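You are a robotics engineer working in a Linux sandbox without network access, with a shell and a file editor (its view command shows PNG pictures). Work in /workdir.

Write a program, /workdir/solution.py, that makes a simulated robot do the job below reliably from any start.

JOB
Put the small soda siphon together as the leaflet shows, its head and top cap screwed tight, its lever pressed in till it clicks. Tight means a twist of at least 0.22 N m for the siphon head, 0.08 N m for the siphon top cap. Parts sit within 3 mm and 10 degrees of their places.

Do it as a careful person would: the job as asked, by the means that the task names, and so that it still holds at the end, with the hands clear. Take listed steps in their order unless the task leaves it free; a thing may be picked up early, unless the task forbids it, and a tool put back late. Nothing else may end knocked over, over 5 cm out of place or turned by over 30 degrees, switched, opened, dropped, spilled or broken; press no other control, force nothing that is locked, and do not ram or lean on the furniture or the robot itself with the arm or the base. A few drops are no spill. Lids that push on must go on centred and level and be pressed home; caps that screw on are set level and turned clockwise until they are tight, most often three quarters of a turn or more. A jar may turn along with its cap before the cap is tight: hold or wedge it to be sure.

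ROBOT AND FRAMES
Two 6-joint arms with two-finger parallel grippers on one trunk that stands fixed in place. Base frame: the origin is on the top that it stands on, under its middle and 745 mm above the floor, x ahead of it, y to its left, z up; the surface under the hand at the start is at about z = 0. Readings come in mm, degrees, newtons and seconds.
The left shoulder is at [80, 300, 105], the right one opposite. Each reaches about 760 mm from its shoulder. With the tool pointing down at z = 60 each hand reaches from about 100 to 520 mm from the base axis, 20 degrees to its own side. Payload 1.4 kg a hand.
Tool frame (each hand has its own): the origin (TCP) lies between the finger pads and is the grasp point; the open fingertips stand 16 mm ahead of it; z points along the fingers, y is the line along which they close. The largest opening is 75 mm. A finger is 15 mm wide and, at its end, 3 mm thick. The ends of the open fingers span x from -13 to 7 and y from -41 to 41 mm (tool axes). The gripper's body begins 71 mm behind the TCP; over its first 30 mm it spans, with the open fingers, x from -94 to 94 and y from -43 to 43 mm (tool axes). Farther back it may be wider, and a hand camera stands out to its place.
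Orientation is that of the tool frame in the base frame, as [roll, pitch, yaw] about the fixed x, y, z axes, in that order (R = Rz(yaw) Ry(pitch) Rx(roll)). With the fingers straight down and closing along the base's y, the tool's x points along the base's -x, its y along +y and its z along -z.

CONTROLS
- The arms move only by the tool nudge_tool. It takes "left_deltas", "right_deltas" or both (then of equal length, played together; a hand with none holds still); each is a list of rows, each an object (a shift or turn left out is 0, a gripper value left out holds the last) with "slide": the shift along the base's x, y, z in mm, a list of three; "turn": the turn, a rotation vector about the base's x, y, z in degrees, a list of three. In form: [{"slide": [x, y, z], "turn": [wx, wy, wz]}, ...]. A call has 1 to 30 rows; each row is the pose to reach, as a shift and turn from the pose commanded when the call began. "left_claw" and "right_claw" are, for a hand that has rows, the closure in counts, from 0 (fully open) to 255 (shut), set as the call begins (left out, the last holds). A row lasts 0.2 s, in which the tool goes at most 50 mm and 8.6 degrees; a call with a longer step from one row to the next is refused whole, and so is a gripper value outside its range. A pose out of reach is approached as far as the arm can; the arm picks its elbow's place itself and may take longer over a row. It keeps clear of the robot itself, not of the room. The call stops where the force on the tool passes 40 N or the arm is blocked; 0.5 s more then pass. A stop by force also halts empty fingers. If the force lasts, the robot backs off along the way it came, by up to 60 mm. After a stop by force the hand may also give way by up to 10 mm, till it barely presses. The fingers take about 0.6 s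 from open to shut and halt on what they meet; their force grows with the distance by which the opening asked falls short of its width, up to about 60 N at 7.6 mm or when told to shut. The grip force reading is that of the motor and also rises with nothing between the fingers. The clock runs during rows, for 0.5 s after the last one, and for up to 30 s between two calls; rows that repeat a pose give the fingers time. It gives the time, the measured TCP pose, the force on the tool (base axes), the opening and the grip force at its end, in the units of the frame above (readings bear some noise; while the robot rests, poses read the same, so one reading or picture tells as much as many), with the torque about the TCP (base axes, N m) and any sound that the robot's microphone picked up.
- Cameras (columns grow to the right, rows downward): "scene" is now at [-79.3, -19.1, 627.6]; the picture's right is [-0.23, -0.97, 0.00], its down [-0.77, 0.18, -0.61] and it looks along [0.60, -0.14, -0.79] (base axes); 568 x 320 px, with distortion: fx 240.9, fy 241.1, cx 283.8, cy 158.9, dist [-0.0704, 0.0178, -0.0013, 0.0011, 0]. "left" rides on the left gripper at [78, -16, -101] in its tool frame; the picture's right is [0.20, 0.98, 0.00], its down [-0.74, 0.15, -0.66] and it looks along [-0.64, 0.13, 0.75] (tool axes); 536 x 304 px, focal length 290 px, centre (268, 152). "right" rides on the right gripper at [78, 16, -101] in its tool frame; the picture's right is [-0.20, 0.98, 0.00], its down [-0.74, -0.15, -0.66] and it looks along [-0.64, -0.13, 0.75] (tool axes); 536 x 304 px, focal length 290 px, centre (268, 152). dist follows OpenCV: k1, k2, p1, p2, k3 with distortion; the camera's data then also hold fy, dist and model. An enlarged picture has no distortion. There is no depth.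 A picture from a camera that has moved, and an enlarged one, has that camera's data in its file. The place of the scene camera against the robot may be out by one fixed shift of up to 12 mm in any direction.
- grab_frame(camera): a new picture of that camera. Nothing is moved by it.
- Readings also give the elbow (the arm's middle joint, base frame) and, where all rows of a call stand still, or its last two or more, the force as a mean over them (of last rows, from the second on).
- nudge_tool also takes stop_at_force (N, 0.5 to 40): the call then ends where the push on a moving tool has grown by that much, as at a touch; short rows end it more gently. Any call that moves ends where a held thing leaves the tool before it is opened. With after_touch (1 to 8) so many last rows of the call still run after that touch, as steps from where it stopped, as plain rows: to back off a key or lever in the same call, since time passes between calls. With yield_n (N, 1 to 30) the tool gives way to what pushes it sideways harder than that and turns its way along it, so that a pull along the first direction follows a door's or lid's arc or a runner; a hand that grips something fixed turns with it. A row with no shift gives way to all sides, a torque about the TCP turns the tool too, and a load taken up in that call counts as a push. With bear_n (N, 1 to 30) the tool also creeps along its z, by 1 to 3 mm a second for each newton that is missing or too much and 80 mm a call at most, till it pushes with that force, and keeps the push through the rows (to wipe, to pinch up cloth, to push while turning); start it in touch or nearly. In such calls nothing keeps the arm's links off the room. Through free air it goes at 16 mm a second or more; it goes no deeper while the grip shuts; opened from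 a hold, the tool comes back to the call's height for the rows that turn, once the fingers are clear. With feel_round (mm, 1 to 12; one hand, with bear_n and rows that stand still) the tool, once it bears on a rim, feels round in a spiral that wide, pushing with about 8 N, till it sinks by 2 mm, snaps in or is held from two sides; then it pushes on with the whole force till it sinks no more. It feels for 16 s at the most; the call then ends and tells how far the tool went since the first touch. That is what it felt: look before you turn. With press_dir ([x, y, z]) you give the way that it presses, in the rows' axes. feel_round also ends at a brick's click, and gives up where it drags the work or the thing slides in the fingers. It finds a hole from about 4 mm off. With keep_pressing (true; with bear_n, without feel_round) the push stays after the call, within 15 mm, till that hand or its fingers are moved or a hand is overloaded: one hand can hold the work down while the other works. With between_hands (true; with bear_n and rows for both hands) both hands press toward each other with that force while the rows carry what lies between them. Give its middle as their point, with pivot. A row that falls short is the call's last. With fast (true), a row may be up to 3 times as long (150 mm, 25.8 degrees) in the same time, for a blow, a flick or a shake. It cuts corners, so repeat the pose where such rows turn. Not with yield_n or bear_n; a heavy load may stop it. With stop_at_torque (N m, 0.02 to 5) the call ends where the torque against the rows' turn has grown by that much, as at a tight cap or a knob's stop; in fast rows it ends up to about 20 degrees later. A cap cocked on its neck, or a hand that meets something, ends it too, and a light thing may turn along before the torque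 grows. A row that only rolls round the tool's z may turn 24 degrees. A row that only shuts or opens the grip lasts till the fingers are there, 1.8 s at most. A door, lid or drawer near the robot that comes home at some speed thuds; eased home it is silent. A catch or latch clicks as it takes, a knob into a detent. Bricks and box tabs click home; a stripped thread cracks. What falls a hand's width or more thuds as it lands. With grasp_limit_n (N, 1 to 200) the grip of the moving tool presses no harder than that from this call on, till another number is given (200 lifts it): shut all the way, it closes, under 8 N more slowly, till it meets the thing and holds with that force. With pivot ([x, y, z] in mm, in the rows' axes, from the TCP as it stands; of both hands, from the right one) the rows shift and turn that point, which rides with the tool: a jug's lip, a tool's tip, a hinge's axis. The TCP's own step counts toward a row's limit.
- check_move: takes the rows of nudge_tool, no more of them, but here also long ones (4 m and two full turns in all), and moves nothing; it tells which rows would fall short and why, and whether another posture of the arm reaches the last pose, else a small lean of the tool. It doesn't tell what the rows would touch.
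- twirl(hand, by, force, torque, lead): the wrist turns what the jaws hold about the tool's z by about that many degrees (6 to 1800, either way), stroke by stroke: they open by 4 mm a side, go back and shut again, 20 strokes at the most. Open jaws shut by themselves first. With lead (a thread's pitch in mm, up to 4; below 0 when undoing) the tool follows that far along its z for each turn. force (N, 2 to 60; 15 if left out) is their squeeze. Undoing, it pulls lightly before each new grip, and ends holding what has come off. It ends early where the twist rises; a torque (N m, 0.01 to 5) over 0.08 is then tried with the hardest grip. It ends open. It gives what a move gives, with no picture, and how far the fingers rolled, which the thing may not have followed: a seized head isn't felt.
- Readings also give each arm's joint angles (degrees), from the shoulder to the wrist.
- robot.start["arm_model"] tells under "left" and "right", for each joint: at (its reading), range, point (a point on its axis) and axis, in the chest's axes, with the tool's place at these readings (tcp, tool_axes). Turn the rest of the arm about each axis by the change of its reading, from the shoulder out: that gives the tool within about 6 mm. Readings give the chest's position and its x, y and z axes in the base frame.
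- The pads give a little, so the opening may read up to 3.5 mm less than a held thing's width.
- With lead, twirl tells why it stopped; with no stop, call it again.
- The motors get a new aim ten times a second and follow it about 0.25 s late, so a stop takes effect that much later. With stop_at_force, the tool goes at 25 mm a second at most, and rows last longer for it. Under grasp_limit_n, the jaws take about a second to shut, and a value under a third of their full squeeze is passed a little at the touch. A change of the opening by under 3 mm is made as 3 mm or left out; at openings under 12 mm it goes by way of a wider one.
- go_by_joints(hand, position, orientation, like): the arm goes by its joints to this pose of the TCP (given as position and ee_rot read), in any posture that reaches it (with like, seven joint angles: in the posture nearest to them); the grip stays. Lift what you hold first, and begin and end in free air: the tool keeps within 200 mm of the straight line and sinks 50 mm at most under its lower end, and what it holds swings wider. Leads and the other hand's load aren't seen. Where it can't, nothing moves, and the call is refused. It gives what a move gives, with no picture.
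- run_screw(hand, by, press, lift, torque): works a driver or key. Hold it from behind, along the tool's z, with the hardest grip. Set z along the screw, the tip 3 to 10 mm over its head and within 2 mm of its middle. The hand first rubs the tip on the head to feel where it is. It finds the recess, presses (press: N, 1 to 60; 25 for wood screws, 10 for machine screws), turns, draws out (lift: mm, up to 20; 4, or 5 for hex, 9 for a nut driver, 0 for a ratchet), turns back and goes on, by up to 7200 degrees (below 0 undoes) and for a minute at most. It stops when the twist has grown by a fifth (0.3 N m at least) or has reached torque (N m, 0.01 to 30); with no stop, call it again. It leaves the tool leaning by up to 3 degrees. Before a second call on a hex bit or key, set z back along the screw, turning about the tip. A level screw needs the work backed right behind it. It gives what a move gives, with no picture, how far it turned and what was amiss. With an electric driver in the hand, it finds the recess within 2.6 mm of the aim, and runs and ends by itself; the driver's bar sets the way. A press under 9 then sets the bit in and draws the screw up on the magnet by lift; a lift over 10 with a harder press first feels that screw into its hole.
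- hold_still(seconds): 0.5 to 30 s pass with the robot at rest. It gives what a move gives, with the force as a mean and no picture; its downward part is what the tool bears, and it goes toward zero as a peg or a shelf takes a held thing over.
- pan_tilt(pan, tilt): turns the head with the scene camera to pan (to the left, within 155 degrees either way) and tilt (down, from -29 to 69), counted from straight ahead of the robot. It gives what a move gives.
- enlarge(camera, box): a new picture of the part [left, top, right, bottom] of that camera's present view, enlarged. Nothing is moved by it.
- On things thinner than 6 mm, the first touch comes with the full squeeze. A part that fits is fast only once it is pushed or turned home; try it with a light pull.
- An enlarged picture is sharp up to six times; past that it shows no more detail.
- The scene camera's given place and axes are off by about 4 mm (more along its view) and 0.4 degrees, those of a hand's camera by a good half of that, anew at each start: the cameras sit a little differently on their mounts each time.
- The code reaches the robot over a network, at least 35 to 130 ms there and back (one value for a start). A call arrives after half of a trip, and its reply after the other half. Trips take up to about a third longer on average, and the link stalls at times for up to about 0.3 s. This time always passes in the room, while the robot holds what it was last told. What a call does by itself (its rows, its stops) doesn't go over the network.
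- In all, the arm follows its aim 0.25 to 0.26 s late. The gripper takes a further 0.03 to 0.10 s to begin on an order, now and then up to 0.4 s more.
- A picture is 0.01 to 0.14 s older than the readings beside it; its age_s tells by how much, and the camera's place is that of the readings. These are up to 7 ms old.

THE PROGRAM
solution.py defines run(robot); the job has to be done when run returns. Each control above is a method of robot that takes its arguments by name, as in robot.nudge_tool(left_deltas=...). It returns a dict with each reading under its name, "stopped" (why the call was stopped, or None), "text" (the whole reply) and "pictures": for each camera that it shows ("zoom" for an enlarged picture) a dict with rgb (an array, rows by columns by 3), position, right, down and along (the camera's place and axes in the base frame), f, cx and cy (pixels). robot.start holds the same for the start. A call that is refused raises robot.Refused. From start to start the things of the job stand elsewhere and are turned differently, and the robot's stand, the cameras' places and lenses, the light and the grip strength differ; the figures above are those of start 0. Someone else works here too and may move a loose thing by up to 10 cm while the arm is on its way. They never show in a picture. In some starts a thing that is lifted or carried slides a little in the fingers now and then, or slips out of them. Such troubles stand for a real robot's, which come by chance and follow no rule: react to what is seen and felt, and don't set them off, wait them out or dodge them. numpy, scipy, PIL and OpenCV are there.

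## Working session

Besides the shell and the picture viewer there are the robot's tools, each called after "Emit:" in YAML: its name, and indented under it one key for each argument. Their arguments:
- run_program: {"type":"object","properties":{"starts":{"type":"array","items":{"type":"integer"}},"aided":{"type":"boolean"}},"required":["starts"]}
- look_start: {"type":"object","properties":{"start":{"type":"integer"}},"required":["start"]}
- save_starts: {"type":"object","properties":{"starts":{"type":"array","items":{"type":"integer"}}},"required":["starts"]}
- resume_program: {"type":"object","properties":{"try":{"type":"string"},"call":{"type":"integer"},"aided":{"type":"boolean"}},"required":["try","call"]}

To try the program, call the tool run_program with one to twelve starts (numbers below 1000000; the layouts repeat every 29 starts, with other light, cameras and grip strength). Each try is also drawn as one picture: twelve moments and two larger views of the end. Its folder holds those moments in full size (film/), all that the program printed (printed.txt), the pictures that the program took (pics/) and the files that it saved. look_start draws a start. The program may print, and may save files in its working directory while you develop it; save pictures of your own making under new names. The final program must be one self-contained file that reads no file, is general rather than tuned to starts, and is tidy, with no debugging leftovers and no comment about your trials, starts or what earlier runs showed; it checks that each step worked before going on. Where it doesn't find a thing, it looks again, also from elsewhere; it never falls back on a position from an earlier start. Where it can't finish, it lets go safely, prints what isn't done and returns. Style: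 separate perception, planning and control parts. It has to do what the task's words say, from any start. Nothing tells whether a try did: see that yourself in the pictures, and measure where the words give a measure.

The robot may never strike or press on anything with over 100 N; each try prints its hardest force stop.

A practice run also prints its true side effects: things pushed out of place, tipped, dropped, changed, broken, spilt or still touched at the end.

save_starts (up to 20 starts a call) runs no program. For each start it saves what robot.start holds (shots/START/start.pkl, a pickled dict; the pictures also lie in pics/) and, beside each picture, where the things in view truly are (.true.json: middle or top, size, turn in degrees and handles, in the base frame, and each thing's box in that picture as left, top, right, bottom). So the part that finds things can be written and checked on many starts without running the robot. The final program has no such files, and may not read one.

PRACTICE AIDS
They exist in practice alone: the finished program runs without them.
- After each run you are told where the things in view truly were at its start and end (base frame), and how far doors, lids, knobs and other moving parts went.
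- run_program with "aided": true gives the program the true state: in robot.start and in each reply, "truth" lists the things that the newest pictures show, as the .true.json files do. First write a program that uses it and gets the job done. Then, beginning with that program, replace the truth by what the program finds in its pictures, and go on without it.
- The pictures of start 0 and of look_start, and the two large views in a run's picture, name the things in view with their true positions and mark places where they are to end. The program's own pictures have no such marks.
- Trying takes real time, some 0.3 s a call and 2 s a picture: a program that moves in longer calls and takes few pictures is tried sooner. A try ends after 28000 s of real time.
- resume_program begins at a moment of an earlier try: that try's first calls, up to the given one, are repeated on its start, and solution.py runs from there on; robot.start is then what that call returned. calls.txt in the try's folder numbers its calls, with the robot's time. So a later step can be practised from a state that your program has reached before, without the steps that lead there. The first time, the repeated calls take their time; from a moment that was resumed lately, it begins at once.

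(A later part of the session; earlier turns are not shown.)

```bash
cd /workdir && cat src/c_parts.py src/k_hand.py
```

```text
# =====================================================================================
# The parts. Each has its origin at its foot and z upward, as it sits in the siphon
# =====================================================================================

def _spout(*body):
    """The parts of the head that are not round: the spout and, opposite it, the slot for the lever."""
    spout = [rod((14, 0, 24.8), (44, 0, 28.6), 4.0), rod((44, 0, 28.6), (55.5, 0, 13.5), 4.0, 1.0)]
    lines = [[(-12.6, -3.3, 46), (-12.6, 3.3, 46)]]
    for y in (-3.3, 3.3):
        lines += [[(-12.6, y, 46), (-12.6, y, 59)], [(-12.6, y, 59), (-8, y, 59)]]
    return Shape(list(body) + spout, (0, 0, 35), box(-20, -4, -3.3, 3.3, 46, 70) if body else None, lines)


def _lever():
    ring = Lathe([(3.1, 0, 0), (7, 0, 1), (7, 5, 1), (3.7, 5, 0.5), (3.1, 4.4, 1)])
    ends = [[(x, -6.7, 0.1), (x, 6.7, 0.1), (x, 6.7, top), (x, -6.7, top)] for x, top in ((20.7, 9.1), (58.8, 13.4))]
    return Shape([ring, box(6, 21, -2.45, 2.45, 0, 5), Block(*ends, 0.6)], (22, 0, 4))


SHAPES = {
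    'bottle': Shape([Lathe([(0, 0, 0), (31, 0, 0.3), (33, 3, 0), (33, 121, 0), (28.8, 137, 0), (14.1, 156.6, 0), (14.1, 172, 0),
                            (14.9, 172, 1), (14.9, 183.5, 0.7), (14.3, 185, 0.5), (9.3, 185, 0.4), (9, 160, 0), (0, 160, 0)])],
                    (0, 0, 178)),
    'seal': Shape([Lathe([(4.5, 0, 0), (8.5, 0, 1), (8.5, 6, 0), (14, 6, 1), (14, 11, 1), (5.6, 11, 0.7), (4.5, 10, 1)])], (0, 0, 8)),
    'tube': Shape([Lathe([(0, 0, 0), (2.8, 0, 1), (4, 4, 0), (4, 165, 0), (10.8, 165, 1), (10.8, 168, 1), (6, 168, 0.5), (6, 175, 0.5),
                          (5, 176, 0.5), (0, 176, 0)])], (0, 0, 168)),
    'head': _spout(Lathe([(0, 25, 0), (15.3, 25, 0), (15.3, 1.2, 1), (16.3, 0, 0.6), (20, 0, 1), (20, 30, 1), (13, 33, 0.7),
                          (13, 59, 1), (8.7, 59, 0.8), (8, 58, 0.4), (8, 34, 0), (0, 34, 0)])),
    'spout': _spout(),
    'plunger': Shape([Lathe([(0, 0, 0), (6.8, 0, 1), (6.8, 3, 0), (7, 3, 1), (7, 12.2, 1), (2.55, 12.2, 0.5), (2.55, 37.1, 0.5),
                             (1.7, 38, 0.5), (0, 38, 0)])], (0, 0, 15)),
    'lever': _lever(),
    'spring': Shape([Coil(5.3, 0.75, [(0, 0.75), (0.75, 1.05), (5.2, 13.95), (5.95, 14.25)])], (0, 0, 7.5)),
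    'cap': Shape([Lathe([(0, 0, 0), (17, 0, 1), (17, 23.2, 1), (12, 25.7, 0), (6, 27.4, 0), (0, 28, 0)])], (0, 0, 14)),
    'stand': Shape([Lathe([(0, 0, 0), (40, 0, 1), (40, 10, 0.5), (38, 12, 0.5), (21, 12, 0.5), (21, 50, 1), (5, 50, 0.5)])], (0, 0, 25)),
}


def finger_shape(opening, edges=False):
    """Both fingers in the tool's frame: as a cover for what lies behind them, or with the edges that their camera sees."""
    solids, lines = [], []
    for s in (-1, 1):
        def at(x, out, z):
            return x, s * (opening / 2 + out), z

        def section(back, z, inner, outer):
            return [at(back, inner, z), at(6.3, inner, z), at(6.3, outer, z), at(back, outer, z)]
        if edges:
            outer = [at(5.85, 2.75, 14.3), at(5.85, 7.5, -12.2), at(5.9, 25.1, -54.3), at(5.9, 25.1, -62.2)]
            lines += list(zip(outer, outer[1:]))
            if opening > 40:
                lines += [(at(5.85, -0.4, 14.3), at(-7.7, 0, 14.3)), (at(-7.7, 0, 14.3), at(-42, 1.65, -25.7))]
        else:
            middle = section(-31, -12, 0.5, 8.2)
            solids += [Block(section(-7.7, 15, -0.4, 3.2), middle, 0), Block(middle, section(-75, -62, 2.5, 29), 0)]
    return Shape(solids or [box(0, 1, 0, 1, -200, -199, 0)], (0, 0, -5), lines=lines)


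def _stack(radius, low, high, step=None):
    heights = np.linspace(low, high, max(2, int((high - low) / (step or 0.8 * radius)) + 2))
    return [(0, 0, z, radius) for z in heights]


def _wreath(radius, size, z, count=8):
    return [(*(radius - size) * direction(360 * k / count)[:2], z, size) for k in range(count)]


def _rest(height, tilt=0.0, roll=0.0):
    return pose((0, 0, height), rot_y(tilt) @ rot_z(roll))


class Body:
    """How a thing looks and lies: the balls that cover it, its tint against the table, its area in view and its resting poses."""

    def __init__(self, name, balls, tint, area, rests, centre):
        self.name, self.shape, self.balls = name, SHAPES[name], np.array(balls, float)
        self.tint, self.area, self.rests, self.centre = np.array(tint), area, rests, np.array(centre, float)
        self.round = name not in ('head', 'lever')
        self.radius = float(np.max(np.linalg.norm(self.balls[:, :3] - self.centre, axis=1) + self.balls[:, 3]))


BODIES = {body.name: body for body in [
    Body('bottle', _stack(34, 30, 118, 15) + _wreath(34, 12, 11) + [(0, 0, 140, 22)] + _stack(15.5, 160, 172) + _wreath(15.5, 6, 180, 6),
         tint=(-1.0, 0.14), area=8000, rests=[_rest(0)], centre=(0, 0, 80)),
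    Body('stand', _wreath(40, 7, 6, 16) + _wreath(28, 9, 6) + _wreath(21, 10, 22, 6) + _wreath(21, 10, 42, 6),
         tint=(0.42, 0.07), area=4500, rests=[_rest(0)], centre=(0, 0, 18)),
    Body('tube', _stack(4.5, 4.5, 160, 8) + [(0, 0, 167, 11)],
         tint=(-0.17, 0), area=1500, rests=[_rest(12), _rest(3.8, 87.6)], centre=(0, 0, 100)),
    Body('head', _wreath(20.5, 9, 8) + _wreath(20.5, 9, 23) + _stack(13.5, 36, 47) + _wreath(13.5, 5, 55, 6)
         + [(26, 0, 26.5, 5), (35, 0, 27.5, 5), (44, 0, 28, 5), (49, 0, 22, 5), (55, 0, 15, 5.5)],
         tint=(-0.25, 0), area=2000, centre=(3, 0, 25),
         rests=[_rest(26.5, 103.6, 69), _rest(26.5, 103.6, -69), _rest(20, 89.5, 73), _rest(20, 89.5, -73), _rest(0), _rest(59, 180)]),
    Body('cap', _wreath(17.3, 8, 7.5) + _wreath(17.3, 8, 18) + [(0, 0, 17, 11)],
         tint=(0.8, -0.44), area=1200, rests=[_rest(0), _rest(17, 90), _rest(28, 180)], centre=(0, 0, 14)),
    Body('lever', _wreath(7.2, 3, 2.5, 5) + [(11, 0, 2.5, 3.5), (17, 0, 2.5, 3.5)] + [(x, 0, 6.5, 7.5) for x in (26, 35, 44, 54)],
         tint=(0.8, -0.44), area=750, centre=(31, 0, 6),
         rests=[_rest(0), _rest(6.9, 90, 90), _rest(6.9, 90, -90), _rest(6.7, 173.6, 180)]),
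    Body('seal', _wreath(14, 4, 7.5) + [(0, 0, 5.5, 5.5)],
         tint=(0.77, -0.21), area=550, rests=[_rest(0), _rest(14, 90), _rest(11, 180)], centre=(0, 0, 7)),
    Body('plunger', [(0, 0, 6.5, 7.5)] + _stack(3, 15, 35, 5),
         tint=(0.97, 0.3), area=300, rests=[_rest(0), _rest(7, 90), _rest(9, 100)], centre=(0, 0, 13)),
    Body('spring', _wreath(7, 2.5, 2.5, 6) + _wreath(7, 2.5, 7.5, 6) + _wreath(7, 2.5, 12.5, 6),
         tint=(-0.2, 0), area=170, rests=[_rest(0), _rest(6, 90)], centre=(0, 0, 7.5)),
]}


class Part:
    """How a part is handled. Its grip point meets the tool's point depth. Heights are those of its foot on the standing
    bottle: where it sits in the end, the narrow gates that it passes on the way down, and where it is let go."""

    def __init__(self, name, width, grip, depth, squeeze, leans, seat=0.0, gates=(), release=0.0, **more):
        self.name, self.body = name, BODIES[name]
        self.width, self.grip, self.depth = width, np.array(grip, float), np.array(depth, float)
        self.squeeze, self.leans, self.seat, self.gates, self.release = squeeze, leans, seat, gates, release
        self.opening = more.get('opening', min(75.0, width + 22.0))
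        self.standoff, self.lift = more.get('standoff', 50.0), more.get('lift', 25.0)
        self.weight, self.pitch, self.steepest = more.get('weight', 0.0), more.get('pitch', 0.0), more.get('steepest', 110)


PARTS = {part.name: part for part in [
    Part('bottle', 66, (0, 0, 106), (-1, 0, 5), 50, (60, 68, 76), weight=3.8, standoff=70, lift=20),
    Part('seal', 28, (0, 0, 9.2), (2, 0, 12.5), 15, (26, 32, 38), seat=179, gates=(185,), release=181.5),
    Part('tube', 21.6, (0, 0, 166.5), (0, 0, 9), 30, (70, 76, 64), seat=25, gates=(190,), release=35, lift=60),
    Part('head', 26, (0, 0, 49), (-1, 0, 8), 58, (40, 50, 60), seat=172.5, gates=(201, 190), release=181, weight=0.7, pitch=3, opening=44),
    Part('plunger', 5.1, (0, 0, 33.5), (1, 0, 10.5), 20, (36, 41, 47), seat=205, gates=(231.5,), release=209),
    Part('lever', 13.2, (30, 0, 8), (1, 0, 12), 45, (36, 41, 47), seat=218, gates=(243, 231.5), release=222),
    Part('spring', 12, (0, 0, 12), (1.5, 0, 11.5), 12, (36, 41, 47), seat=223, gates=(243,), release=227),
    Part('cap', 34, (0, 0, 18), (-1, 0, 7), 20, (38, 44, 52), seat=224, gates=(243, 231.5), release=228.5, pitch=1.5, opening=50),
]}
SPARE_GRIPS = {'head': [Part('head', 40, (0, 0, 9), (-1, 0, 8), 45, (), weight=0.7, opening=58, steepest=180)]}
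COVERED = {'head': ('seal', 'tube'), 'cap': ('plunger', 'spring')}
ORDER = ('seal', 'tube', 'head', 'plunger', 'lever', 'spring', 'cap')


# =====================================================================================
# Control: the link to the robot and the two hands
# =====================================================================================

class Trouble(Exception):
    """A step has gone wrong. It can be tried again after a new look."""


class Link:
    """The robot's tools, and the newest readings that they gave."""

    def __init__(self, robot):
        self.robot, self.heard = robot, []
        self.note(robot.start)

    def note(self, reply):
        self.readings = reply
        self.poses = {side: read_pose(side, reply) for side in SIDES}

    def call(self, tool, **arguments):
        try:
            reply = getattr(self.robot, tool)(**arguments)
        except self.robot.Refused as refusal:
            raise Trouble(f'{tool} was refused: {refusal}') from None
        if 'clock' in reply:
            self.note(reply)
            reply['stopped'] = reply['stopped'] or next((line for line in reply['text'].splitlines() if 'out of reach' in line), None)
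        if reply.get('heard'):
            self.heard.append(reply['heard'])
        return reply


def eased(costs):
    """Indices into a path, whose steps cost so many rows each, for rows that start and end gently."""
    total = np.cumsum(np.r_[0.0, costs])
    count = 1
    while True:
        k = np.arange(count) + 0.75
        rates = np.minimum(1.0, np.minimum(k, k[::-1]) / 2.0)
        if rates.sum() >= total[-1]:
            return np.interp(np.cumsum(rates) / rates.sum() * total[-1], total + 1e-9 * np.arange(len(total)), np.arange(len(total)))
        count += 1


class Hand:
    """An arm with its gripper. Poses are true ones, as far as the calibration knows; the aim is the joints' command."""

    PLAY = 0.11

    def __init__(self, link, model):
        self.link, self.model, self.side = link, model, model.side
        self.aim = self.read
        self.play = 0.0
        self.claw = 0
        self.load, self.width = None, 0.0
        self.push, self.push_point, self.twist = np.zeros(3), np.zeros(3), 0.0

    @property
    def read(self):
        return inverse(self.side, self.link.poses[self.side])

    @property
    def joints(self):
        return self.read + (self.play, 0, 0, 0, 0, 0)

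    @property
    def pose(self):
        return self.model.true_pose(self.joints)

    @property
    def opening(self):
        return self.link.readings[self.side + '_grip_width']

    @property
    def idle(self):
        return self.load is None and self.claw < 255

    @property
    def force(self):
        return np.array(self.link.readings[self.side + '_contact_force'], float)

    @property
    def torque(self):
        return np.array(self.link.readings[self.side + '_wrist_torque'], float)

    @property
    def lag(self):
        """How far the TCP is from where its aim should hold it: large where something is in the way."""
        return self.link.poses[self.side][:3, 3] - forward(self.side, self.aim - self.lead(self.read))[:3, 3]

    @property
    def strain(self):
        """How far the joints trail their aim, beyond what the hand's push accounts for."""
        return self.aim - self.joints - self.lead(self.joints)

    def lead(self, joints):
        """How far the aim must be ahead of the soft joints for the hand's push and its twist about the upright."""
        if not self.push.any() and not self.twist:
            return np.zeros(6)
        return levers(self.side, joints, self.push_point) @ np.r_[self.push, 0, 0, self.twist] / JOINT_SPRING

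    def exert(self, up=0.0, point=(0, 0, 0), twist=0.0):
        """From the next move on, push upward with so many newtons at a point of the tool's frame, and twist."""
        self.push, self.push_point, self.twist = up * EZ, np.array(point, float), twist

    def effort(self, point=(0, 0, 0), twisting=False):
        """The force with which a point of the tool's frame pushes on the room, and the twist, by the strain of the joints."""
        A = levers(self.side, self.read, point)[:, [0, 1, 2, 5] if twisting else [0, 1, 2]]
        strain = (self.aim - self.read) * JOINT_SPRING
        return np.linalg.lstsq(A / JOINT_FRICTION[:, None], strain / JOINT_FRICTION, rcond=None)[0]

    def balls(self, bare=False):
        """The balls of the hand and, unless it is taken bare, of its load."""
        own = hand_balls(self.side, self.opening)
        return own if bare or self.load is None else np.vstack([own, moved_balls(self.load.in_hand, self.load.body.balls)])

    def arm_balls(self, joints=None, bare=False):
        """The balls of the whole arm as it stands, or in some postures."""
        centres, radii = arm_balls(self.model, self.joints if joints is None else joints, self.balls(bare))
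        return np.c_[centres.reshape(-1, 3), np.tile(radii, len(centres))]

    def joints_for(self, T):
        joints = self.model.joints_for(T)
        if joint_margin(joints) < -1:
            raise Trouble(f'the {self.side} hand cannot reach its goal')
        return joints

    def send(self, aims, **options):
        """One call, with a row for each aim. Gives the reply."""
        start, before = forward(self.side, self.aim), self.read[0]
        rows = [{'slide': (T[:3, 3] - start[:3, 3]).tolist(), 'turn': rotvec(T[:3, :3] @ start[:3, :3].T).tolist()}
                for T in (forward(self.side, aim) for aim in aims)]
        reply = self.link.call('nudge_tool', **{self.side + '_deltas': rows}, **options)
        for swing in np.diff([before] + [aim[0] + before - self.aim[0] for aim in aims[:-1]] + [self.read[0]]):
            self.play = float(np.clip(self.play - swing, -self.PLAY, self.PLAY))
        self.aim = self.read if reply['stopped'] or 'bear_n' in options else aims[-1]
        return reply

    def follow(self, path, speed=36.0, turn=7.5, **options):
        """Run through a dense path of aims at so many millimetres and degrees a row. Gives why it stopped, or None."""
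        path = np.array(path)
        poses = [forward(self.side, aim) for aim in path]
        costs = np.array([max(np.divide(gap(a, b), (speed, turn))) for a, b in zip(poses, poses[1:])])
        costs = np.maximum(costs, np.abs(np.diff(path, axis=0)).max(1) / 10.0)
        calls = math.ceil(costs.sum() / 24 + 1e-6)
        ends = np.minimum(np.searchsorted(np.cumsum(costs), costs.sum() * np.arange(1, calls + 1) / calls) + 1, len(costs))
        for first, last in zip(np.r_[0, ends[:-1]], ends):
            at = first + eased(costs[first:last])
            stopped = self.send(np.stack([np.interp(at, np.arange(len(path)), q) for q in path.T], 1), **options)['stopped']
            if stopped:
                return stopped
        return None

    def require(self, stopped):
        if stopped:
            raise Trouble(f'the {self.side} hand was stopped: {stopped}')

    def travel(self, corners, speed=36.0):
        """Follow a planned path through free air."""
        path = np.vstack([between_joints(a, b, 8.0)[1:] for a, b in zip(corners, corners[1:])])
        self.require(self.follow([self.aim] + [joints + self.lead(joints) for joints in path], speed))
        if norm(self.lag) > 9:
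            self.send([self.aim])
        if norm(self.lag) > 9:
            self.aim = self.read
            raise Trouble(f'the {self.side} hand fell short of its goal')

    def sweep(self, poses, keep_lag=False, **options):
        """Go through closely spaced poses. The joints' present lag is kept, or fades out."""
        lag = self.strain
        fade = np.ones(len(poses)) if keep_lag else np.linspace(1, 0, len(poses) + 1)[1:]
        path = [self.joints_for(T) for T in poses]
        return self.follow([self.aim] + [q + self.lead(q) + lag * share for q, share in zip(path, fade)], **options)

    def line(self, goal, speed=12.0, keep_lag=False):
        start = self.pose
        count = 1 + int(max(np.divide(gap(start, goal), (5.0, 2.0))))
        self.require(self.sweep([blend(start, goal, (k + 1) / count) for k in range(count)], keep_lag, speed=speed, turn=5.0))

    def miss(self, goal, point=(0, 0, 0)):
        """From a point of the tool's frame to where it would be with the hand at the goal."""
        return apply(goal, point) - apply(self.pose, point)

    def reach(self, goal, point=(0, 0, 0), across=0.6, rise=1.0, speed=12.0):
        """Go to a pose in a straight line, and creep till a point of the tool's frame is that near to its place.
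        The joints stick and slip, so their lag is averaged over the tries, and the later tries ask for less."""
        if max(np.divide(gap(self.pose, goal), (4.0, 2.0))) > 1:
            self.line(goal, speed)
        joints, trim = self.joints_for(goal), 0.0
        for attempt in range(18):
            miss = self.miss(goal, point)
            if max(norm(miss[:2]) / across, abs(miss[2]) / rise, gap(self.pose, goal)[1] / 0.9) < max(1.0, attempt / 8):
                return
            if norm(self.lag) > 7:
                self.line(self.pose)
                break
            trim = (trim + self.strain) / 2
            self.require(self.send([joints + self.lead(joints) + trim + 0.3 * (joints - self.joints)])['stopped'])
        if norm(self.miss(goal, point)) > 4:
            raise Trouble(f'the {self.side} hand is held back')

    def set_claw(self, counts, **options):
        self.claw = counts
        return self.send([self.aim], **{self.side + '_claw': counts}, **options)

    def relax(self, keep_weight=False):
        """Stop pushing, and stay."""
        if not (keep_weight and self.load):
            self.exert()
        self.line(self.pose, 8.0)

    def open(self, width=75.0):
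        self.load = None
        self.exert()
        counts = round(255 * (1 - width / 75.0))
        if counts != self.claw:
            self.set_claw(counts, grasp_limit_n=200)

    def pinch(self, width):
        """Bring the fingers to an opening, as for a soft thing that any set force would crush."""
        self.open(width)
        self.send([self.aim])

    def close(self, force):
        """Shut the fingers with that force, and wait till they rest. Gives the opening."""
        self.set_claw(255, grasp_limit_n=force)
        for _ in range(4):
            before = self.opening
            self.send([self.aim])
            if abs(self.opening - before) < 0.5:
                break
        return self.opening
```

```bash
cd /workdir && cat src/f_scene.py src/f_sight.py
```

```text
# =====================================================================================
# Perception: what is known of the table and the things on it
# =====================================================================================

def disc(radius):
    return cv2.getStructuringElement(cv2.MORPH_ELLIPSE, (2 * radius + 1, 2 * radius + 1))


class Ground:
    """A map of the table. What is neither bare top nor beyond an open edge counts as clutter of some height."""

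    CELL, CORNER, SIZE = 5.0, np.array([-300.0, -900.0]), (290, 370)
    CLUTTER_HEIGHT = 300.0

    def __init__(self):
        cells = np.stack(np.meshgrid(*map(np.arange, self.SIZE), indexing='ij'), -1)
        self.points = np.dstack([self.CORNER + self.CELL * cells, np.zeros(self.SIZE)])
        self.ahead = (np.abs(self.points[..., 0] - 270) < 130) & (np.abs(self.points[..., 1]) < 200)
        self.bare = np.zeros(self.SIZE, bool)
        self.top, self.inset, self.room, self.walls = None, None, None, []

    def lookup(self, grid, points):
        cells = np.moveaxis((np.asarray(points)[..., :2] - self.CORNER) / self.CELL, -1, 0)
        return ndimage.map_coordinates(grid, cells.reshape(2, -1), order=1, mode='nearest').reshape(cells.shape[1:])

    def distance(self, p):
        return np.maximum(self.lookup(self.room, p), p[..., 2] - self.CLUTTER_HEIGHT)

    def _signed(self, mask):
        return self.CELL * (ndimage.distance_transform_edt(mask) - ndimage.distance_transform_edt(~mask))

    def learn(self, view):
        """Add the bare top that a wide view shows, and find the table's edges."""
        seen = view.holds(view.project(self.points))
        warmth = view.sample(view.tints(0.8), self.points)[..., 0]
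        warm = seen & (warmth > np.median(warmth[seen & self.ahead]) - 0.12)
        labels, _ = ndimage.label(cv2.morphologyEx(warm.astype(np.uint8), cv2.MORPH_OPEN, disc(3)))
        self.bare |= labels == 1 + np.argmax(np.bincount(labels[self.ahead], minlength=2)[1:])
        closed = cv2.morphologyEx(self.bare.astype(np.uint8), cv2.MORPH_CLOSE, disc(10))
        self.top = self.bare | (cv2.erode(closed, disc(5)) > 0)
        self.inset = self._signed(np.pad(self.top[1:-1, 1:-1], 1))
        free = self.top | (self.points[..., 0] < 40)
        for base in ARM_BASE.values():
            free |= np.linalg.norm(self.points[..., :2] - base[:2], axis=2) < 120
        self.walls = []
        for plane, shade in self._edges(np.where(seen, view.sample(view.tone(0.8), self.points)[..., 0], np.nan)):
            if shade < -0.22:
                self.walls.append(plane)
            else:
                free |= self.points @ plane[:3] + plane[3] < 25
        self.room = self._signed(free)

    def _edges(self, brightness):
        """The table's long straight edges as planes that face inward, each with the shade beyond it, which shows a wall."""
        hull = cv2.approxPolyDP(cv2.convexHull(np.argwhere(self.bare).astype(np.int32)), 2.5, True)[:, 0]
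        corners = np.c_[self.CORNER + self.CELL * hull, np.zeros(len(hull))]
        for a, b in zip(corners, np.roll(corners, 1, 0)):
            inward = unit(cross(EZ, b - a))
            inward *= np.sign(inward @ (corners.mean(0) - a))
            points = a + _spaced(norm(b - a), 10)[:, None] * (b - a)
            points = points[self.lookup(self.bare.astype(float), points + 20 * inward) > 0.5]
            shade = self.lookup(brightness, points - 15 * inward) - self.lookup(brightness, points - 70 * inward)
            if np.isfinite(shade).sum() >= 28:
                yield np.append(inward, -inward @ a), np.nanmedian(shade)


class Thing:
    """A thing as last seen: its pose T on the table, or in_hand in the tool's frame, and how far off that may be."""

    def __init__(self, body):
        self.body, self.name, self.shape, self.part = body, body.name, body.shape, PARTS.get(body.name)
        self.T = self.in_hand = self.landmark = self.scene_ray = None
        self.doubt = 0.0
        self.suspect = self.tumbled = self.oriented = False

    @property
    def standing(self):
        return self.T[2, 2] > 0.98

    @property
    def centre(self):
        return apply(self.T, self.body.centre)

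    def place(self, T, doubt):
        self.T, self.doubt, self.scene_ray, self.suspect = T, doubt, None, False

    def lose(self):
        self.T = self.landmark = self.scene_ray = None
        self.shape, self.suspect, self.oriented, self.tumbled = self.body.shape, False, False, True


def settled(body, T):
    """T laid on the table in the nearest of the body's resting poses."""
    if body.round:
        rest = min(body.rests, key=lambda rest: abs(rest[2, 2] - T[2, 2]))
        up = rest[2, :3] if abs(rest[2, 2]) > 0.99 else rot_z(heading(T[2, :3]) - heading(rest[2, :3])) @ rest[2, :3]
    else:
        rest = max(body.rests, key=lambda rest: rest[2, :3] @ T[2, :3])
        up = rest[2, :3]
    centre = apply(T, body.centre)
    return shifted(turned(T, align(T[:3, :3] @ up, EZ), centre), EZ * (apply(rest, body.centre) - centre)[2])


class World:
    """The table, the things, and the parts that have been fitted, each with its pose on the bottle."""

    def __init__(self):
        self.ground = Ground()
        self.things = {name: Thing(body) for name, body in BODIES.items()}
        self.bottle = self.things['bottle']
        self.fitted = {}

    def loose(self):
        return [thing for thing in self.things.values() if thing.T is not None and thing.name not in self.fitted]

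    def supposing(self, name, T):
        """A copy to plan in, with one thing elsewhere."""
        twin = copy.copy(self)
        twin.things = {key: copy.copy(thing) for key, thing in self.things.items()}
        twin.bottle = twin.things['bottle']
        twin.things[name].place(T, 2.0)
        return twin

    def fit(self, thing, T):
        """Take down that a part sits on the siphon at about a pose. The bottle's own x follows the spout."""
        if thing.name == 'head':
            self.bottle.T = pose(self.bottle.T[:3, 3], rot_z(heading(T[:3, 0])))
        thing.T = thing.landmark = thing.scene_ray = None
        spin = 180 if thing.name == 'lever' else heading(T[:3, 0]) - heading(self.bottle.T[:3, 0])
        self.fitted[thing.name] = pose((0, 0, max(T[2, 3], thing.part.seat)), rot_z(spin))

    def unfit(self, thing):
        del self.fitted[thing.name]
        thing.lose()

    def members(self):
        return {'bottle': np.eye(4), **self.fitted}

    def siphon_shape(self, without=None):
        hidden = [without] + [name for cover, names in COVERED.items() if cover in self.fitted for name in names]
        shown = {name: T for name, T in self.members().items() if name not in hidden}
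        top = max(T[2, 3] + BODIES[name].balls[:, 2].max() for name, T in shown.items() if name != 'plunger')
        return Group([(SHAPES[name], T) for name, T in shown.items()], (0, 0, top - 3))

    def own_balls(self, thing):
        """The balls that cover a thing, in its own frame. The bottle has those of its parts, too."""
        if thing is self.bottle:
            return np.vstack([moved_balls(T, BODIES[name].balls) for name, T in self.members().items()])
        return thing.body.balls

    def balls_of(self, thing):
        return moved_balls(thing.T, self.own_balls(thing))


# =====================================================================================
# Perception: taking pictures and measuring in them
# =====================================================================================

def corners_of(balls):
    """Points that span some balls."""
    return (balls[:, None, :3] + balls[:, None, 3:] * np.vstack([np.eye(3), -np.eye(3)])).reshape(-1, 3)


class Eyes:
    """The three cameras. A hand's camera is placed by the calibration and by the look of its own fingers."""

    def __init__(self, link, hands, calibration, world):
        self.link, self.hands, self.calibration, self.world = link, hands, calibration, world
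        self.whole = {name: View(picture) for name, picture in link.readings['pictures'].items()}
        self.mounts = {side: inv(link.poses[side]) @ self.whole[side].frame for side in SIDES}
        self.scene_shift, self.scene_marks = np.zeros(3), []

    def measure_mount(self, hand):
        """Find a camera's place on its hand from the open fingers. Tells whether they were seen well."""
        view = View(self.link.call('grab_frame', camera=hand.side)['pictures'][hand.side], self.mounts[hand.side])
        shape = finger_shape(hand.opening, edges=True).around(view.eye)
        fits = [refine([view], shape, pose(start), np.eye(4), stiffness(2.5, 0.2, 0.2), (12, 8, 5, 3, 2, 1.5))
                for start in [(0, 0, 0), (3, 0, 3), (-3, 0, -3), (3, 0, -3), (-3, 0, 3)]]
        best = max(fits, key=lambda fit: fit.score)
        trace('mount', view, [(shape, best.T)], best)
        if best.score > 0.7:
            self.mounts[hand.side] = inv(best.T) @ view.frame
        return best.score > 0.7

    def camera(self, name):
        """A camera as it stands now, for working out what it would show."""
        if name in SIDES:
            self.whole[name].frame = self.hands[name].pose @ self.mounts[name]
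        return self.whole[name]

    def commands(self, name, point):
        """Whether a camera has a point in view, with no arm in between."""
        camera = self.camera(name)
        arms = [hand.arm_balls(bare=True) for hand in self.hands.values() if hand.side != name]
        return camera.holds(camera.project(point), 8) and not Balls(np.vstack(arms)).hides(point[None], camera.eye)[0]

    def picture(self, name, points=None, margin=0.0):
        """A new view, enlarged to show the points with a margin of so many millimetres."""
        box = None
        if points is not None:
            camera = self.camera(name)
            pixels = camera.project(points)
            scale = camera.scale(np.mean(points, 0))
            half = (pixels.max(0) - pixels.min(0)) / 2 + margin * scale
            half = camera.size / 2 * np.clip(np.max(2 * half / camera.size), max(scale, 1.0) / 6, 1)
            middle = np.clip((pixels.max(0) + pixels.min(0)) / 2, half, camera.size - half)
            if half[0] < 0.45 * camera.size[0]:
                box = [round(float(v), 1) for v in np.clip(np.r_[middle - half, middle + half], 0, np.tile(camera.size, 2))]
        reply = self.link.call('enlarge', camera=name, box=box) if box else self.link.call('grab_frame', camera=name)
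        view = View(reply['pictures']['zoom' if box else name])
        if name in SIDES:
            view.frame = self.hands[name].pose @ self.mounts[name]
        else:
            view.frame = shifted(view.frame, self.scene_shift)
            self.whole[name] = self.whole[name] if box else view
        view.covers = [(finger_shape(hand.opening), hand.pose) for hand in sorted(self.hands.values(), key=lambda hand: hand.side != name)
                       if hand.side == name or points is not None and norm(hand.pose[:3, 3] - np.mean(points, 0)) < 130]
        return view

    def note(self, thing, T, camera, view):
        """Take down where a search has found a thing."""
        if camera == 'scene':
            thing.place(T, self.scene_doubt)
            thing.scene_ray = view.eye - self.scene_shift, unit(apply(T, thing.shape.middle) - view.eye)
        else:
            shift, lean = self.calibration.doubt(camera, self.hands[camera].joints)
            thing.place(T, min(25.0, 4 + 2 * shift + math.radians(2 * lean) * norm(T[:3, 3] - view.eye)))
        thing.landmark = None

    @property
    def scene_doubt(self):
        return (18.0, 11.0, 8.0, 6.0)[min(len(self.scene_marks), 3)]

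    def _follow_landmarks(self):
        """Bring the landmarks' things, the scene camera's place and the things that only it has seen up to date."""
        H, g = np.eye(3) / 9.0 ** 2, np.zeros(3)
        for (eye, ray), mark, height in self.scene_marks:
            weight = (np.eye(3) - np.outer(ray, ray)) / 3.0 ** 2
            H, g = H + weight, g + weight @ (np.append(self.calibration.landmarks[mark]['place'], height) - eye)
        self.scene_shift = np.linalg.solve(H, g)
        for thing in self.world.loose():
            middle = apply(thing.T, thing.shape.middle)
            if thing.landmark is not None:
                thing.T = shifted(thing.T, np.append(self.calibration.landmarks[thing.landmark]['place'] - middle[:2], 0))
            elif thing.scene_ray is not None:
                eye, ray = thing.scene_ray[0] + self.scene_shift, thing.scene_ray[1]
                thing.T, thing.doubt = shifted(thing.T, eye + ray * (middle[2] - eye[2]) / ray[2] - middle), self.scene_doubt

    def sight(self, hand, thing, reach=None):
        """Find a thing on the table near where it was, with a hand's camera. Tells whether it was there."""
        slack = 2.5 * self.calibration.doubt(hand.side, hand.joints)[0]
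        reach = thing.doubt + 4 + slack if reach is None else reach
        shape = self.world.siphon_shape() if thing is self.world.bottle else thing.shape
        balls = self.world.balls_of(thing)
        view = self.picture(hand.side, corners_of(balls[balls[:, 2] > balls[:, 2].max() - 70]), reach)
        if hand.load:
            view.covers.append((hand.load.shape, hand.pose @ hand.load.in_hand))
        steady = thing.standing and thing.name not in ('tube', 'spring')
        middle, turns = apply(thing.T, shape.middle), (0,)
        if thing.doubt > 5 and thing.name == 'spring':
            turns = range(0, 360, 30)
        elif thing.doubt > 5 and not (thing.body.round and thing.standing):
            turns = (0, -8, 8, -16, 16)
        guesses = [turned(thing.T, rot_z(turn), middle) for turn in turns]
        sight = unit(middle - view.eye)
        K = stiffness(reach, 0.1 if thing.name == 'tube' and thing.standing else 4, 1 if thing is self.world.bottle else 20, rise=reach if steady or sight[2] > -0.5 else 0.1 + slack / 8)
        if not steady and sight[2] > -0.5:
            K[:3, :3] += np.outer(sight, sight) / (0.3 * thing.doubt) ** 2
        fit = locate([view], shape, guesses, reach, K, tries=8 if thing.name == 'spring' else 4)
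        trace('sight ' + thing.name, view, [(shape, fit.T)], fit)
        if fit.score < (0.33 if thing.name in ('tube', 'spring') else 0.42):
            return False
        before, ray, mark = hand.pose, thing.scene_ray, None
        if steady:
            fit.covariance[:3, :3] += np.outer(middle - view.eye, middle - view.eye) * 0.006 ** 2
            mark = self.calibration.add(hand.side, hand.joints, fit, shape.middle, thing.landmark)
        T = hand.pose @ inv(before) @ fit.T
        thing.place(T if mark is None and thing is not self.world.bottle else settled(thing.body, T), 1.0)
        if mark is not None and ray is not None and norm(apply(thing.T, shape.middle) - middle) < 30:
            self.scene_marks.append((ray, mark, thing.shape.middle[2]))
        thing.landmark = mark
        self._follow_landmarks()
        return True

    def glance(self, hand, thing):
        """Sight a thing if it lies well within the view of a hand's camera. Tells whether it was seen."""
        camera, middle = self.camera(hand.side), apply(thing.T, thing.shape.middle)
        fingers = Balls(moved_balls(hand.pose, hand.balls()))
        return (40 < camera.depth(middle) < 450 and camera.holds(camera.project(middle), 30)
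                and not fingers.hides(middle[None], camera.eye)[0] and self.sight(hand, thing))

    def inspect(self, hand, reach=5.0):
        """Measure how a hand holds its load. Tells whether the load was seen."""
        thing, guess, across = hand.load, hand.pose @ hand.load.in_hand, hand.pose[:3, 1]
        balls = moved_balls(guess, thing.body.balls)
        view = self.picture(hand.side, corners_of(balls[np.linalg.norm(balls[:, :3] - hand.pose[:3, 3], axis=1) < 75]), reach + 2)
        guesses = [turned(hand.pose @ thing.in_hand, rot(across * turn), hand.pose[:3, 3]) for turn in ((0, -6, 6) if reach < 8 else range(-36, 37, 6))]
        fit = locate([view], thing.shape, guesses, reach, stiffness(reach, 1.5, 5, across, rise=0.8))
        trace('inspect ' + thing.name, view, [(thing.shape, fit.T)], fit)
        seen = fit.score > (0.33 if thing.name in ('tube', 'spring') else 0.4)
        if seen:
            print('   in hand change', rotvec(inv(hand.pose) @ fit.T @ inv(thing.in_hand)), apply(inv(hand.pose) @ fit.T, thing.part.grip) - apply(thing.in_hand, thing.part.grip))
            thing.in_hand = inv(hand.pose) @ fit.T
        return seen

    def aligned(self, name, siphon, points, margin, covers=()):
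        """A view of some points, its camera shifted so that it shows the siphon where that is reckoned to be; or None."""
        T, wide = self.world.bottle.T, self.scene_doubt + 3 if name == 'scene' else 5.0
        if not self.commands(name, apply(T, siphon.middle - 4 * EZ)):
            return None
        view = self.picture(name, points, max(wide, margin))
        fit = locate([view], siphon, [T], wide, stiffness(wide, 1, 3), covers)
        trace(f'siphon {name}', view, [(siphon, fit.T)], fit)
        if fit.score < 0.42 or fit.count < 40:
            return None
        move = apply(T, siphon.middle) - apply(fit.T, siphon.middle)
        view.frame = shifted(view.frame, move)
        if name in SIDES:
            view.covers[0] = view.covers[0][0], shifted(view.covers[0][1], move)
        return view

    def over_siphon(self, name, thing, guess, mouth, reach):
        """An aligned view of a part over the siphon's mouth, or None."""
        siphon, T = self.world.siphon_shape(thing.name).around(mouth * EZ), self.world.bottle.T
        top = guess[:3, 3] + EZ * max(55 if thing.name == 'tube' else 16, mouth + 12 - guess[2, 3])
        view = self.aligned(name, siphon, np.array([apply(T, (0, 0, mouth - 16)), top]), reach, [(thing.shape, guess)])
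        if view is not None:
            view.covers.append((siphon, T))
        return view

    def find_spout(self, cameras):
        """Measure which way the head's spout points. Tells whether the cameras showed that."""
        bottle, head = self.world.bottle, self.world.bottle.T @ self.world.fitted['head']
        siphon, points = self.world.siphon_shape().around(215 * EZ), apply(head, np.vstack([50 * CIRCLE + 20 * EZ, 60 * EZ]))
        loads = [(hand.load.shape, hand.pose @ hand.load.in_hand) for hand in self.hands.values() if hand.load]
        views = list(filter(None, (self.aligned(name, siphon, points, 5.0, loads) for name in cameras)))
        for view in views:
            view.covers += loads + [(self.world.siphon_shape('head'), bottle.T)]
        fit = spin_search(views, SHAPES['spout'], head, SHAPES['head']) if views else None
        if fit is not None:
            bottle.T, bottle.oriented = pose(bottle.T[:3, 3], rot_z(heading(fit.T[:3, 0]))), True
        return fit is not None

    def compare(self, thing, views, guess, gate, reach):
        """A part's pose over the siphon, from the first two of some views that agree on it from different sides; or None."""
        spot = EZ * max(0.0, gate - 12 - guess[2, 3])
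        shape, place, earlier = thing.shape.around(spot), apply(guess, spot), []
        for view in filter(None, views):
            sight = unit(place - view.eye)
            fit = locate([view], shape, [guess], reach, stiffness(reach, 2, 2, sight, rise=1.5))
            trace('single', view, [(shape, fit.T)], fit)
            if fit.score < 0.3:
                continue
            weight = (np.eye(3) - np.outer(sight, sight)) / 0.3 ** 2
            pull = weight @ (apply(fit.T, spot) - place)
            for first, first_sight, first_weight, first_pull in earlier:
                if norm(cross(sight, first_sight)) > 0.5:
                    move = np.linalg.solve(weight + first_weight + np.diag([reach ** -2, reach ** -2, 1.5 ** -2]), pull + first_pull)
                    fit = refine([first, view], shape, shifted(guess, move), K=stiffness(1.5, 1.0, 3.0), reaches=(5, 3, 2, 1.5))
                    scores = [judge([one], shape, fit.T)[0] for one in (first, view)]
                    print('   compare', apply(fit.T, spot) - place, rotvec(fit.T[:3, :3] @ guess[:3, :3].T), np.array(scores))
                    if min(scores) > 0.3:
                        return fit.T
            earlier.append((view, sight, weight, pull))
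        return None

    def seated(self, thing, cameras, guess):
        """The pose of a part that sits on the siphon's axis at about a guessed height, by the first camera that sees it; or None."""
        mouth = min(thing.part.gates[-1], guess[2, 3] + 10) if thing.name != 'tube' else thing.part.gates[0]
        turns = range(0, 360, 30) if thing.name == 'spring' else (0,)
        for name in cameras:
            view = self.over_siphon(name, thing, guess, mouth, 14.0 if thing.name != 'head' else 30.0)
            if view is not None:
                shape = thing.shape.around(EZ * max(0.0, mouth - guess[2, 3]))
                fit = locate([view], shape, [guess @ pose(rotation=rot_z(turn)) for turn in turns], 6.0, stiffness(0.5, 1.5, 10, rise=6))
                trace('seated ' + thing.name, view, [(shape, fit.T)], fit)
                if fit.score > 0.4 and norm((apply(fit.T, shape.middle) - apply(guess, shape.middle))[:2]) < 3:
                    return fit.T
        return None
```

```bash
cd /workdir && cat src/f_survey.py src/x_dev.py; cat ed.py; cat o.sh; cat pl.py
```

```text
# =====================================================================================
# Perception: searching the table for things
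# =====================================================================================

BASE_PLATES = [(x, side * y, 0, 16) for side in (-1, 1) for x in (28, 60, 92) for y in range(210, 400, 22)]
ROBOT_BALLS = np.array(BASE_PLATES + [(0, 0, z, 52) for z in (0, 40)] + [(-z / 8, 0, z, 32) for z in range(60, 420, 30)]
                       + [(*base[:2], z, 52) for base in ARM_BASE.values() for z in (20, 60, 100)], float)


def likeness(tints, tint):
    """Which tints, taken against the table's, are of a thing's kind."""
    along, across = (tints @ axis / (tint @ tint) for axis in (tint, np.array([-tint[1], tint[0]])))
    return (along > 0.5) & (along < 2.2) & (np.abs(across) < 0.14 * along + 0.04 / norm(tint))


class Survey:
    """Finds things by their colour, and makes sure of them by their shape."""

    def __init__(self, eyes):
        self.eyes, self.world, self.ground = eyes, eyes.world, eyes.world.ground

    def against_table(self, view):
        """A view's tints, less those of the bare table round about."""
        tints, points = view.tints(0.6 if view.dist is not None else 1.0), self.ground.points[self.ground.bare]
        points = points[view.holds(view.project(points)) & ((points - view.eye) @ view.frame[:3, 2] > 50)]
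        if len(points) < 20:
            return tints * 0
        tints = tints - np.median(view.sample(tints, points[::1 + len(points) // 5000]), 0)
        bare = (np.linalg.norm(tints, axis=2) < 0.11).astype(np.float32)
        weight = cv2.blur(bare, (61, 61)) + 0.02
        return tints - cv2.blur(tints * bare[..., None], (61, 61)) / weight[..., None]

    def in_the_way(self, thing):
        """The balls of the robot and of the other things."""
        others = [self.world.balls_of(other) for other in self.world.loose() if other is not thing]
        return np.vstack([ROBOT_BALLS] + [hand.arm_balls() for hand in self.eyes.hands.values()] + others)

    def spots(self, view, thing):
        """The pixels at the middles of the patches that could be a thing, the likeliest first."""
        body, tints = thing.body, self.against_table(view)
        mask = likeness(tints, body.tint)
        if norm(body.tint) < 0.3:
            mask &= ~view.shadow(self.in_the_way(thing), 5.0)
            mask &= ~ndimage.binary_dilation(np.linalg.norm(tints, axis=2) > 0.5, iterations=2)
        else:
            mask &= ~view.shadow(np.vstack([np.zeros((0, 4))] + [self.world.balls_of(other) for other in self.world.loose()
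                                                                 if other is not thing and other.body.tint @ body.tint > 0]), 2.0)
        count, _, stats, middles = cv2.connectedComponentsWithStats(cv2.morphologyEx(mask.astype(np.uint8), cv2.MORPH_CLOSE, disc(1)))
        found = []
        for pixels, middle in zip(stats[1:, cv2.CC_STAT_AREA], middles[1:]):
            point = view.on_level(middle, min(body.centre[2], body.area / 100))
            share = pixels / view.scale(point) ** 2 / body.area
            if pixels >= 3 and 0.2 < share < 3.5 and self.ground.lookup(self.ground.inset, point) > 4:
                found.append((abs(math.log(share)), middle))
        return [middle for _, middle in sorted(found, key=lambda spot: spot[0])[:4]]

    def examine(self, camera, thing, guesses, reach):
        """Fit a thing near any of some guessed poses, in an enlarged view. Its merit is that of its edges and of its colour."""
        body = thing.body
        shape = self.world.siphon_shape().around(body.centre) if thing is self.world.bottle else body.shape.around(body.centre)
        balls = self.world.own_balls(thing)
        view = self.eyes.picture(camera, np.vstack([corners_of(moved_balls(T, balls)) for T in guesses]), reach)
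        screen = Balls(self.in_the_way(thing))
        view.covers = [(screen, np.eye(4))]
        fit = locate([view], shape, guesses, reach, stiffness(reach, 1.5, 15, rise=1.0), tries=min(8, 2 * len(guesses)))
        inner = apply(fit.T, body.balls[:, :3])
        inner = inner[~screen.hides(inner, view.eye)]
        patches = cv2.dilate(likeness(self.against_table(view), body.tint).astype(np.float32), disc(math.ceil(view.scale(fit.position))))
        coloured = view.sample(patches, inner).mean() if len(inner) else 0.0
        trace(f'examine {thing.name} c{coloured:.2f}', view, [(shape, fit.T)], fit)
        return fit.score * min(1.0, 0.3 + coloured) * min(1.0, fit.count / 20), fit.T

    @staticmethod
    def guesses(view, body, pixel, rests):
        found = []
        for rest in rests:
            centre = view.on_level(pixel, apply(rest, body.centre)[2])
            for yaw in (0,) if body.round and abs(rest[2, 2]) > 0.99 else range(0, 360, 15):
                T = pose(rotation=rot_z(yaw)) @ rest
                found.append(shifted(T, centre - apply(T, body.centre)))
        return found

    def search(self, camera, view, thing):
        """Look for a thing in a view. Tells whether it was found."""
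        body, stand, trials = thing.body, self.world.things['stand'], []
        if thing.name == 'tube':
            trials = [[stand.T @ body.rests[0]]] if stand.T is not None else []
            rests = body.rests[1:]
        else:
            rests = body.rests if thing.tumbled else body.rests[:4 if thing.name == 'head' else 1]
        trials += [self.guesses(view, body, pixel, rests) for pixel in self.spots(view, thing)]
        best, needed = (0.0, None), 0.25 if thing.name in ('tube', 'spring') else 0.3
        for guesses in trials:
            best = max(best, self.examine(camera, thing, guesses, 8 + body.radius / 5), key=lambda result: result[0])
            if best[0] > needed + 0.25:
                break
        if best[0] > needed:
            self.eyes.note(thing, settled(body, best[1]), camera, view)
        return best[0] > needed

    def find(self, camera, things, closely=False):
        """Search a camera's whole view for some things, and if asked its enlarged parts, too. Gives those still missing."""
        view = self.eyes.picture(camera)
        if camera == 'scene':
            self.ground.learn(view)
        things = [thing for thing in things if not self.search(camera, view, thing)]
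        for x, y in itertools.product((130, 430), (0, 330, -330)) if closely else ():
            if things:
                view = self.eyes.picture(camera, [(x + 170 * a, y + 180 * b, 0) for a in (-1, 1) for b in (-1, 1)])
                things = [thing for thing in things if not self.search(camera, view, thing)]
        return things

    def vanished(self):
        """The things whose places the scene camera shows to be bare now."""
        view = self.eyes.picture('scene')
        tints, gone = self.against_table(view), []
        for thing in self.world.loose():
            points = apply(thing.T, thing.body.balls[:, :3])
            clear = view.holds(view.project(points)) & ~Balls(self.in_the_way(thing) + (0, 0, 0, 8)).hides(points, view.eye)
            if thing.name != 'tube' and clear.mean() > 0.6:
                near = ndimage.binary_dilation(likeness(tints * 1.4, thing.body.tint) | likeness(tints, thing.body.tint), iterations=2)
                if view.sample(near.astype(np.float32), points[clear]).mean() < 0.4:
                    gone.append(thing)
        return gone

    def hiding_places(self):
        """Points of the table at which to look for a missing thing: first behind the tall things, then all over."""
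        camera = self.eyes.camera('scene')
        points = [camera.on_level(camera.project(thing.centre), 0) for thing in self.world.loose() if thing.centre[2] > 50]
        points += [np.array([x, y, 0.0]) for y in (0, 220, -220, 440, -440) for x in (300, 480, 120)]
        return [point for point in points if self.ground.lookup(self.ground.inset, point) > -20]


import pickle, os, builtins
np.set_printoptions(precision=2, suppress=True, linewidth=200)
_f = open('out.txt', 'w')
def print(*a, **k):
    builtins.print(*a, file=_f, flush=True, **k)
os.makedirs('tr', exist_ok=True); _n = [0]
def trace(tag, view, items, fit=None):
    _n[0] += 1; k = 1.5
    im = cv2.resize(view.rgb[..., ::-1], None, fx=k, fy=k, interpolation=cv2.INTER_CUBIC)
    for shape, T in items:
        e = Edges(view, shape, T, spacing=6)
        if len(e):
            for p in e.pixels(T)[0]: cv2.circle(im, tuple(int(v) for v in np.round(((p+.5)*k-.5)*16)), 14, (0,255,0), -1, cv2.LINE_AA, 4)
    text = f'{_n[0]} {tag}' + (f' {fit.score:.2f} n{fit.count:.0f}' if fit else '')
    cv2.putText(im, text, (3, 18), 0, 0.6, (0,255,255), 2); cv2.imwrite(f'tr/{_n[0]:03d}.jpg', im)
    pickle.dump(dict(tag=tag, rgb=view.rgb, frame=view.frame, f=view.f, centre=view.centre, dist=view.dist, poses=[T for _, T in items], covers=[T for _, T in view.covers], fit=fit and (fit.score, fit.T)), open(f'tr/{_n[0]:03d}.pkl', 'wb'))
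    print('  #', text, *([fit.position, 'axis', np.degrees(fit.axis[:2])] if fit else []))
NAMES = {'bottle':'small siphon bottle','seal':'neck seal','tube':'dip tube','head':'siphon head','plunger':'valve plunger','lever':'siphon lever','spring':'valve spring','cap':'siphon top cap'}
def state(hand, tag=''):
    r = hand.link.readings
    print(f'{tag} t{r["clock"]} {hand.side} p', hand.pose[:3,3], 'lag', hand.lag, 'E', hand.effort(twisting=True), 'F', hand.force, 'M', hand.torque, 'w', hand.opening, r[hand.side+'_grip_force'], r['stopped'] if 'stopped' in r else '', {k: v for k, v in r.items() if not k.startswith(('left', 'right', 'chest', 'head pan', 'clock', 'text', 'pictures', 'stopped', 'truth'))})
_calls = [0]; _call = Link.call; _truth = {}
def _counted(self, tool, **a):
    r = _call(self, tool, **a); _calls[0] += 1
    if r.get('heard'): print('  SOUND', _calls[0], r['heard'])
    if r.get('stopped'): print('  STOPPED', _calls[0], r['stopped'])
    for t in r.get('truth') or []:
        o = _truth.get(t['name'])
        if o is None or norm(np.subtract(o['centre'], t['centre'])) > 30: pass
        _truth[t['name']] = t
    return r
Link.call = _counted
class _P(pickle.Pickler):
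    def persistent_id(s, o):
        if isinstance(o, type) and globals().get(o.__name__) is o and o.__module__ == Link.__module__: return ('cls', o.__name__)
        if isinstance(o, Part) and PARTS[o.name] is o: return ('part', o.name)
        if isinstance(o, Body): return ('body', o.name)
        if isinstance(o, Shape):
            for k, v in SHAPES.items():
                if v is o: return ('shape', k)
        if o is s.robot: return ('robot', 0)
class _U(pickle.Unpickler):
    def persistent_load(s, k): return s.robot if k[0] == 'robot' else {'cls': globals(), 'part': PARTS, 'body': BODIES, 'shape': SHAPES}[k[0]][k[1]]
import time; _t0 = time.time()
def checkpoint(job, title):
    m = job.mover; k = 12 - len(job.steps)
    if k:
        for v in m.eyes.whole.values(): v._tone = {}
        m.link.call('hold_still', seconds=0.5)
        with open(f'ck_{k}.pkl', 'wb') as f:
            p = _P(f); p.robot = m.link.robot; p.dump((m, _calls[0]))
    print(f'===== STEP {k} {title}: call {_calls[0]} clock {m.link.readings["clock"]} real {time.time() - _t0:.0f} cpu {time.process_time():.0f}')
def resume(robot, run, k):
    import glob
    with open(glob.glob(f'/workdir/runs/{run}/ck_{k}.pkl')[0], 'rb') as f:
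        u = _U(f); u.robot = robot; m, _calls[0] = u.load()
    real = globals()['Mover']; globals()['Mover'] = lambda robot: m
    job = Job(robot); globals()['Mover'] = real; job.steps = job.steps[k:]
    return job
_log = open('log.pkl', 'wb'); _send = Hand.send
def _logged(self, aims, **o):
    a0, q0 = self.aim, self.read; r = _send(self, aims, **o)
    pickle.dump(dict(side=self.side, a0=a0, q0=q0, aims=np.array(aims), q=self.read, F=self.force, M=self.torque, load=self.load and self.load.name, stopped=r['stopped'], o=o, w=self.opening, t=r['clock']), _log); _log.flush()
    return r
Hand.send = _logged
_run = run
def run(robot):
    import traceback
    try: (resume(robot, *RESUME).run if RESUME else lambda: _run(robot))()
    except Exception: print(traceback.format_exc()); builtins.print(traceback.format_exc()[-600:])
    builtins.print('\n'.join(l[:110] for l in open('out.txt').read().split('\n') if l.startswith(('Trouble', 'Not done', 'The siphon', '  STOPPED', 'no click', 'Traceback'))))
RESUME = None
def sub(f, a, b, n=1):
    p = '/workdir/src/' + f + '.py'; s = open(p).read()
    assert s.count(a) >= 1 and (n == 0 or s.count(a) == n), (f, a[:60], s.count(a))
    open(p, 'w').write(s.replace(a, b))
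def cut(f, a, b, new):
    """replace from the start of a up to (not including) b; b=None: to the end"""
    p = '/workdir/src/' + f + '.py'; s = open(p).read()
    assert s.count(a) == 1, (f, a[:60], s.count(a))
    i = s.index(a); j = len(s) if b is None else s.index(b, i + 1)
    open(p, 'w').write(s[:i] + new + s[j:])
# o.sh [run] : condensed out.txt
d=$(ls -d /workdir/runs/${1:-}* | tail -1); cut -c1-${W:-170} $d/out.txt | grep -v "single\|# [0-9]* siphon\|examine\|gone \[\]\|mount"
exec(open('sv2.py').read().split("if __name__=='__main__':\n    ims")[0])
import os
def worlds():
    for D in datasets():
        if len(sys.argv)>1 and str(D['n']) not in sys.argv[1:]: continue
        f=f"tmp/w{D['n']}.pkl"
        if not os.path.exists(f):
            w,hands,eyes=surveyed(D); pickle.dump((w.ground,{n:t.T for n,t in w.things.items()}),open(f,'wb'))
        w=World(); w.ground,Ts=pickle.load(open(f,'rb'))
        for n,T in Ts.items():
            if T is not None: w.things[n].place(T,6)
        link=Link(Replay(D)); cal=Calibration(); hands={s:Hand(link,cal.models[s]) for s in SIDES}
        for s in SIDES: link.poses[s]=forward(s,FOLDED); link.readings[s+'_grip_width']=75
        yield D['n'],w,hands
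if __name__=='__main__':
  for n,w,hands in worlds():
    P=Planner(w,hands); t=time.time(); site=P.best_site(); t1=time.time()-t; C=norm(site-P.site)>1 and P.carries(site)
    print(n,P.site[:2].round(),site[:2].round(),round(P.prospects(site)),f'{t1:.1f}s carry',C and (round(C[0].merit),C[0].hand.side,int(C[0].plan.sequel[0][2,3])),end='')
    W=w.supposing('bottle',pose(site)); Q=Planner(W,hands); out=[]
    for name in ORDER:
        th=W.things[name]
        if th.T is not None:
            o=Q.picks(th); s=f'{name} '+(f'{o[0].merit:.0f}{o[0].hand.side[0]}{o[0].plan.lean}' if o else f'NONE(grips {len(Q.grips(th,False))})')
            if not o: t=time.time(); r=Q.resettings(th); s+=f' reset {r and (round(r[0].merit),r[0].plan.part.width,r[0].plan.lean)} {time.time()-t:.1f}s'
            out.append(s); th.T=None
        if name in('head','cap'): o=Q.screwings(th.part); out.append(f'[{o[0].merit:.0f}{o[0].hand.side[0]}{o[0].plan[1]-o[0].plan[2]:.0f}]' if o else '[NONE]')
    print('     ',' '.join(out))
```

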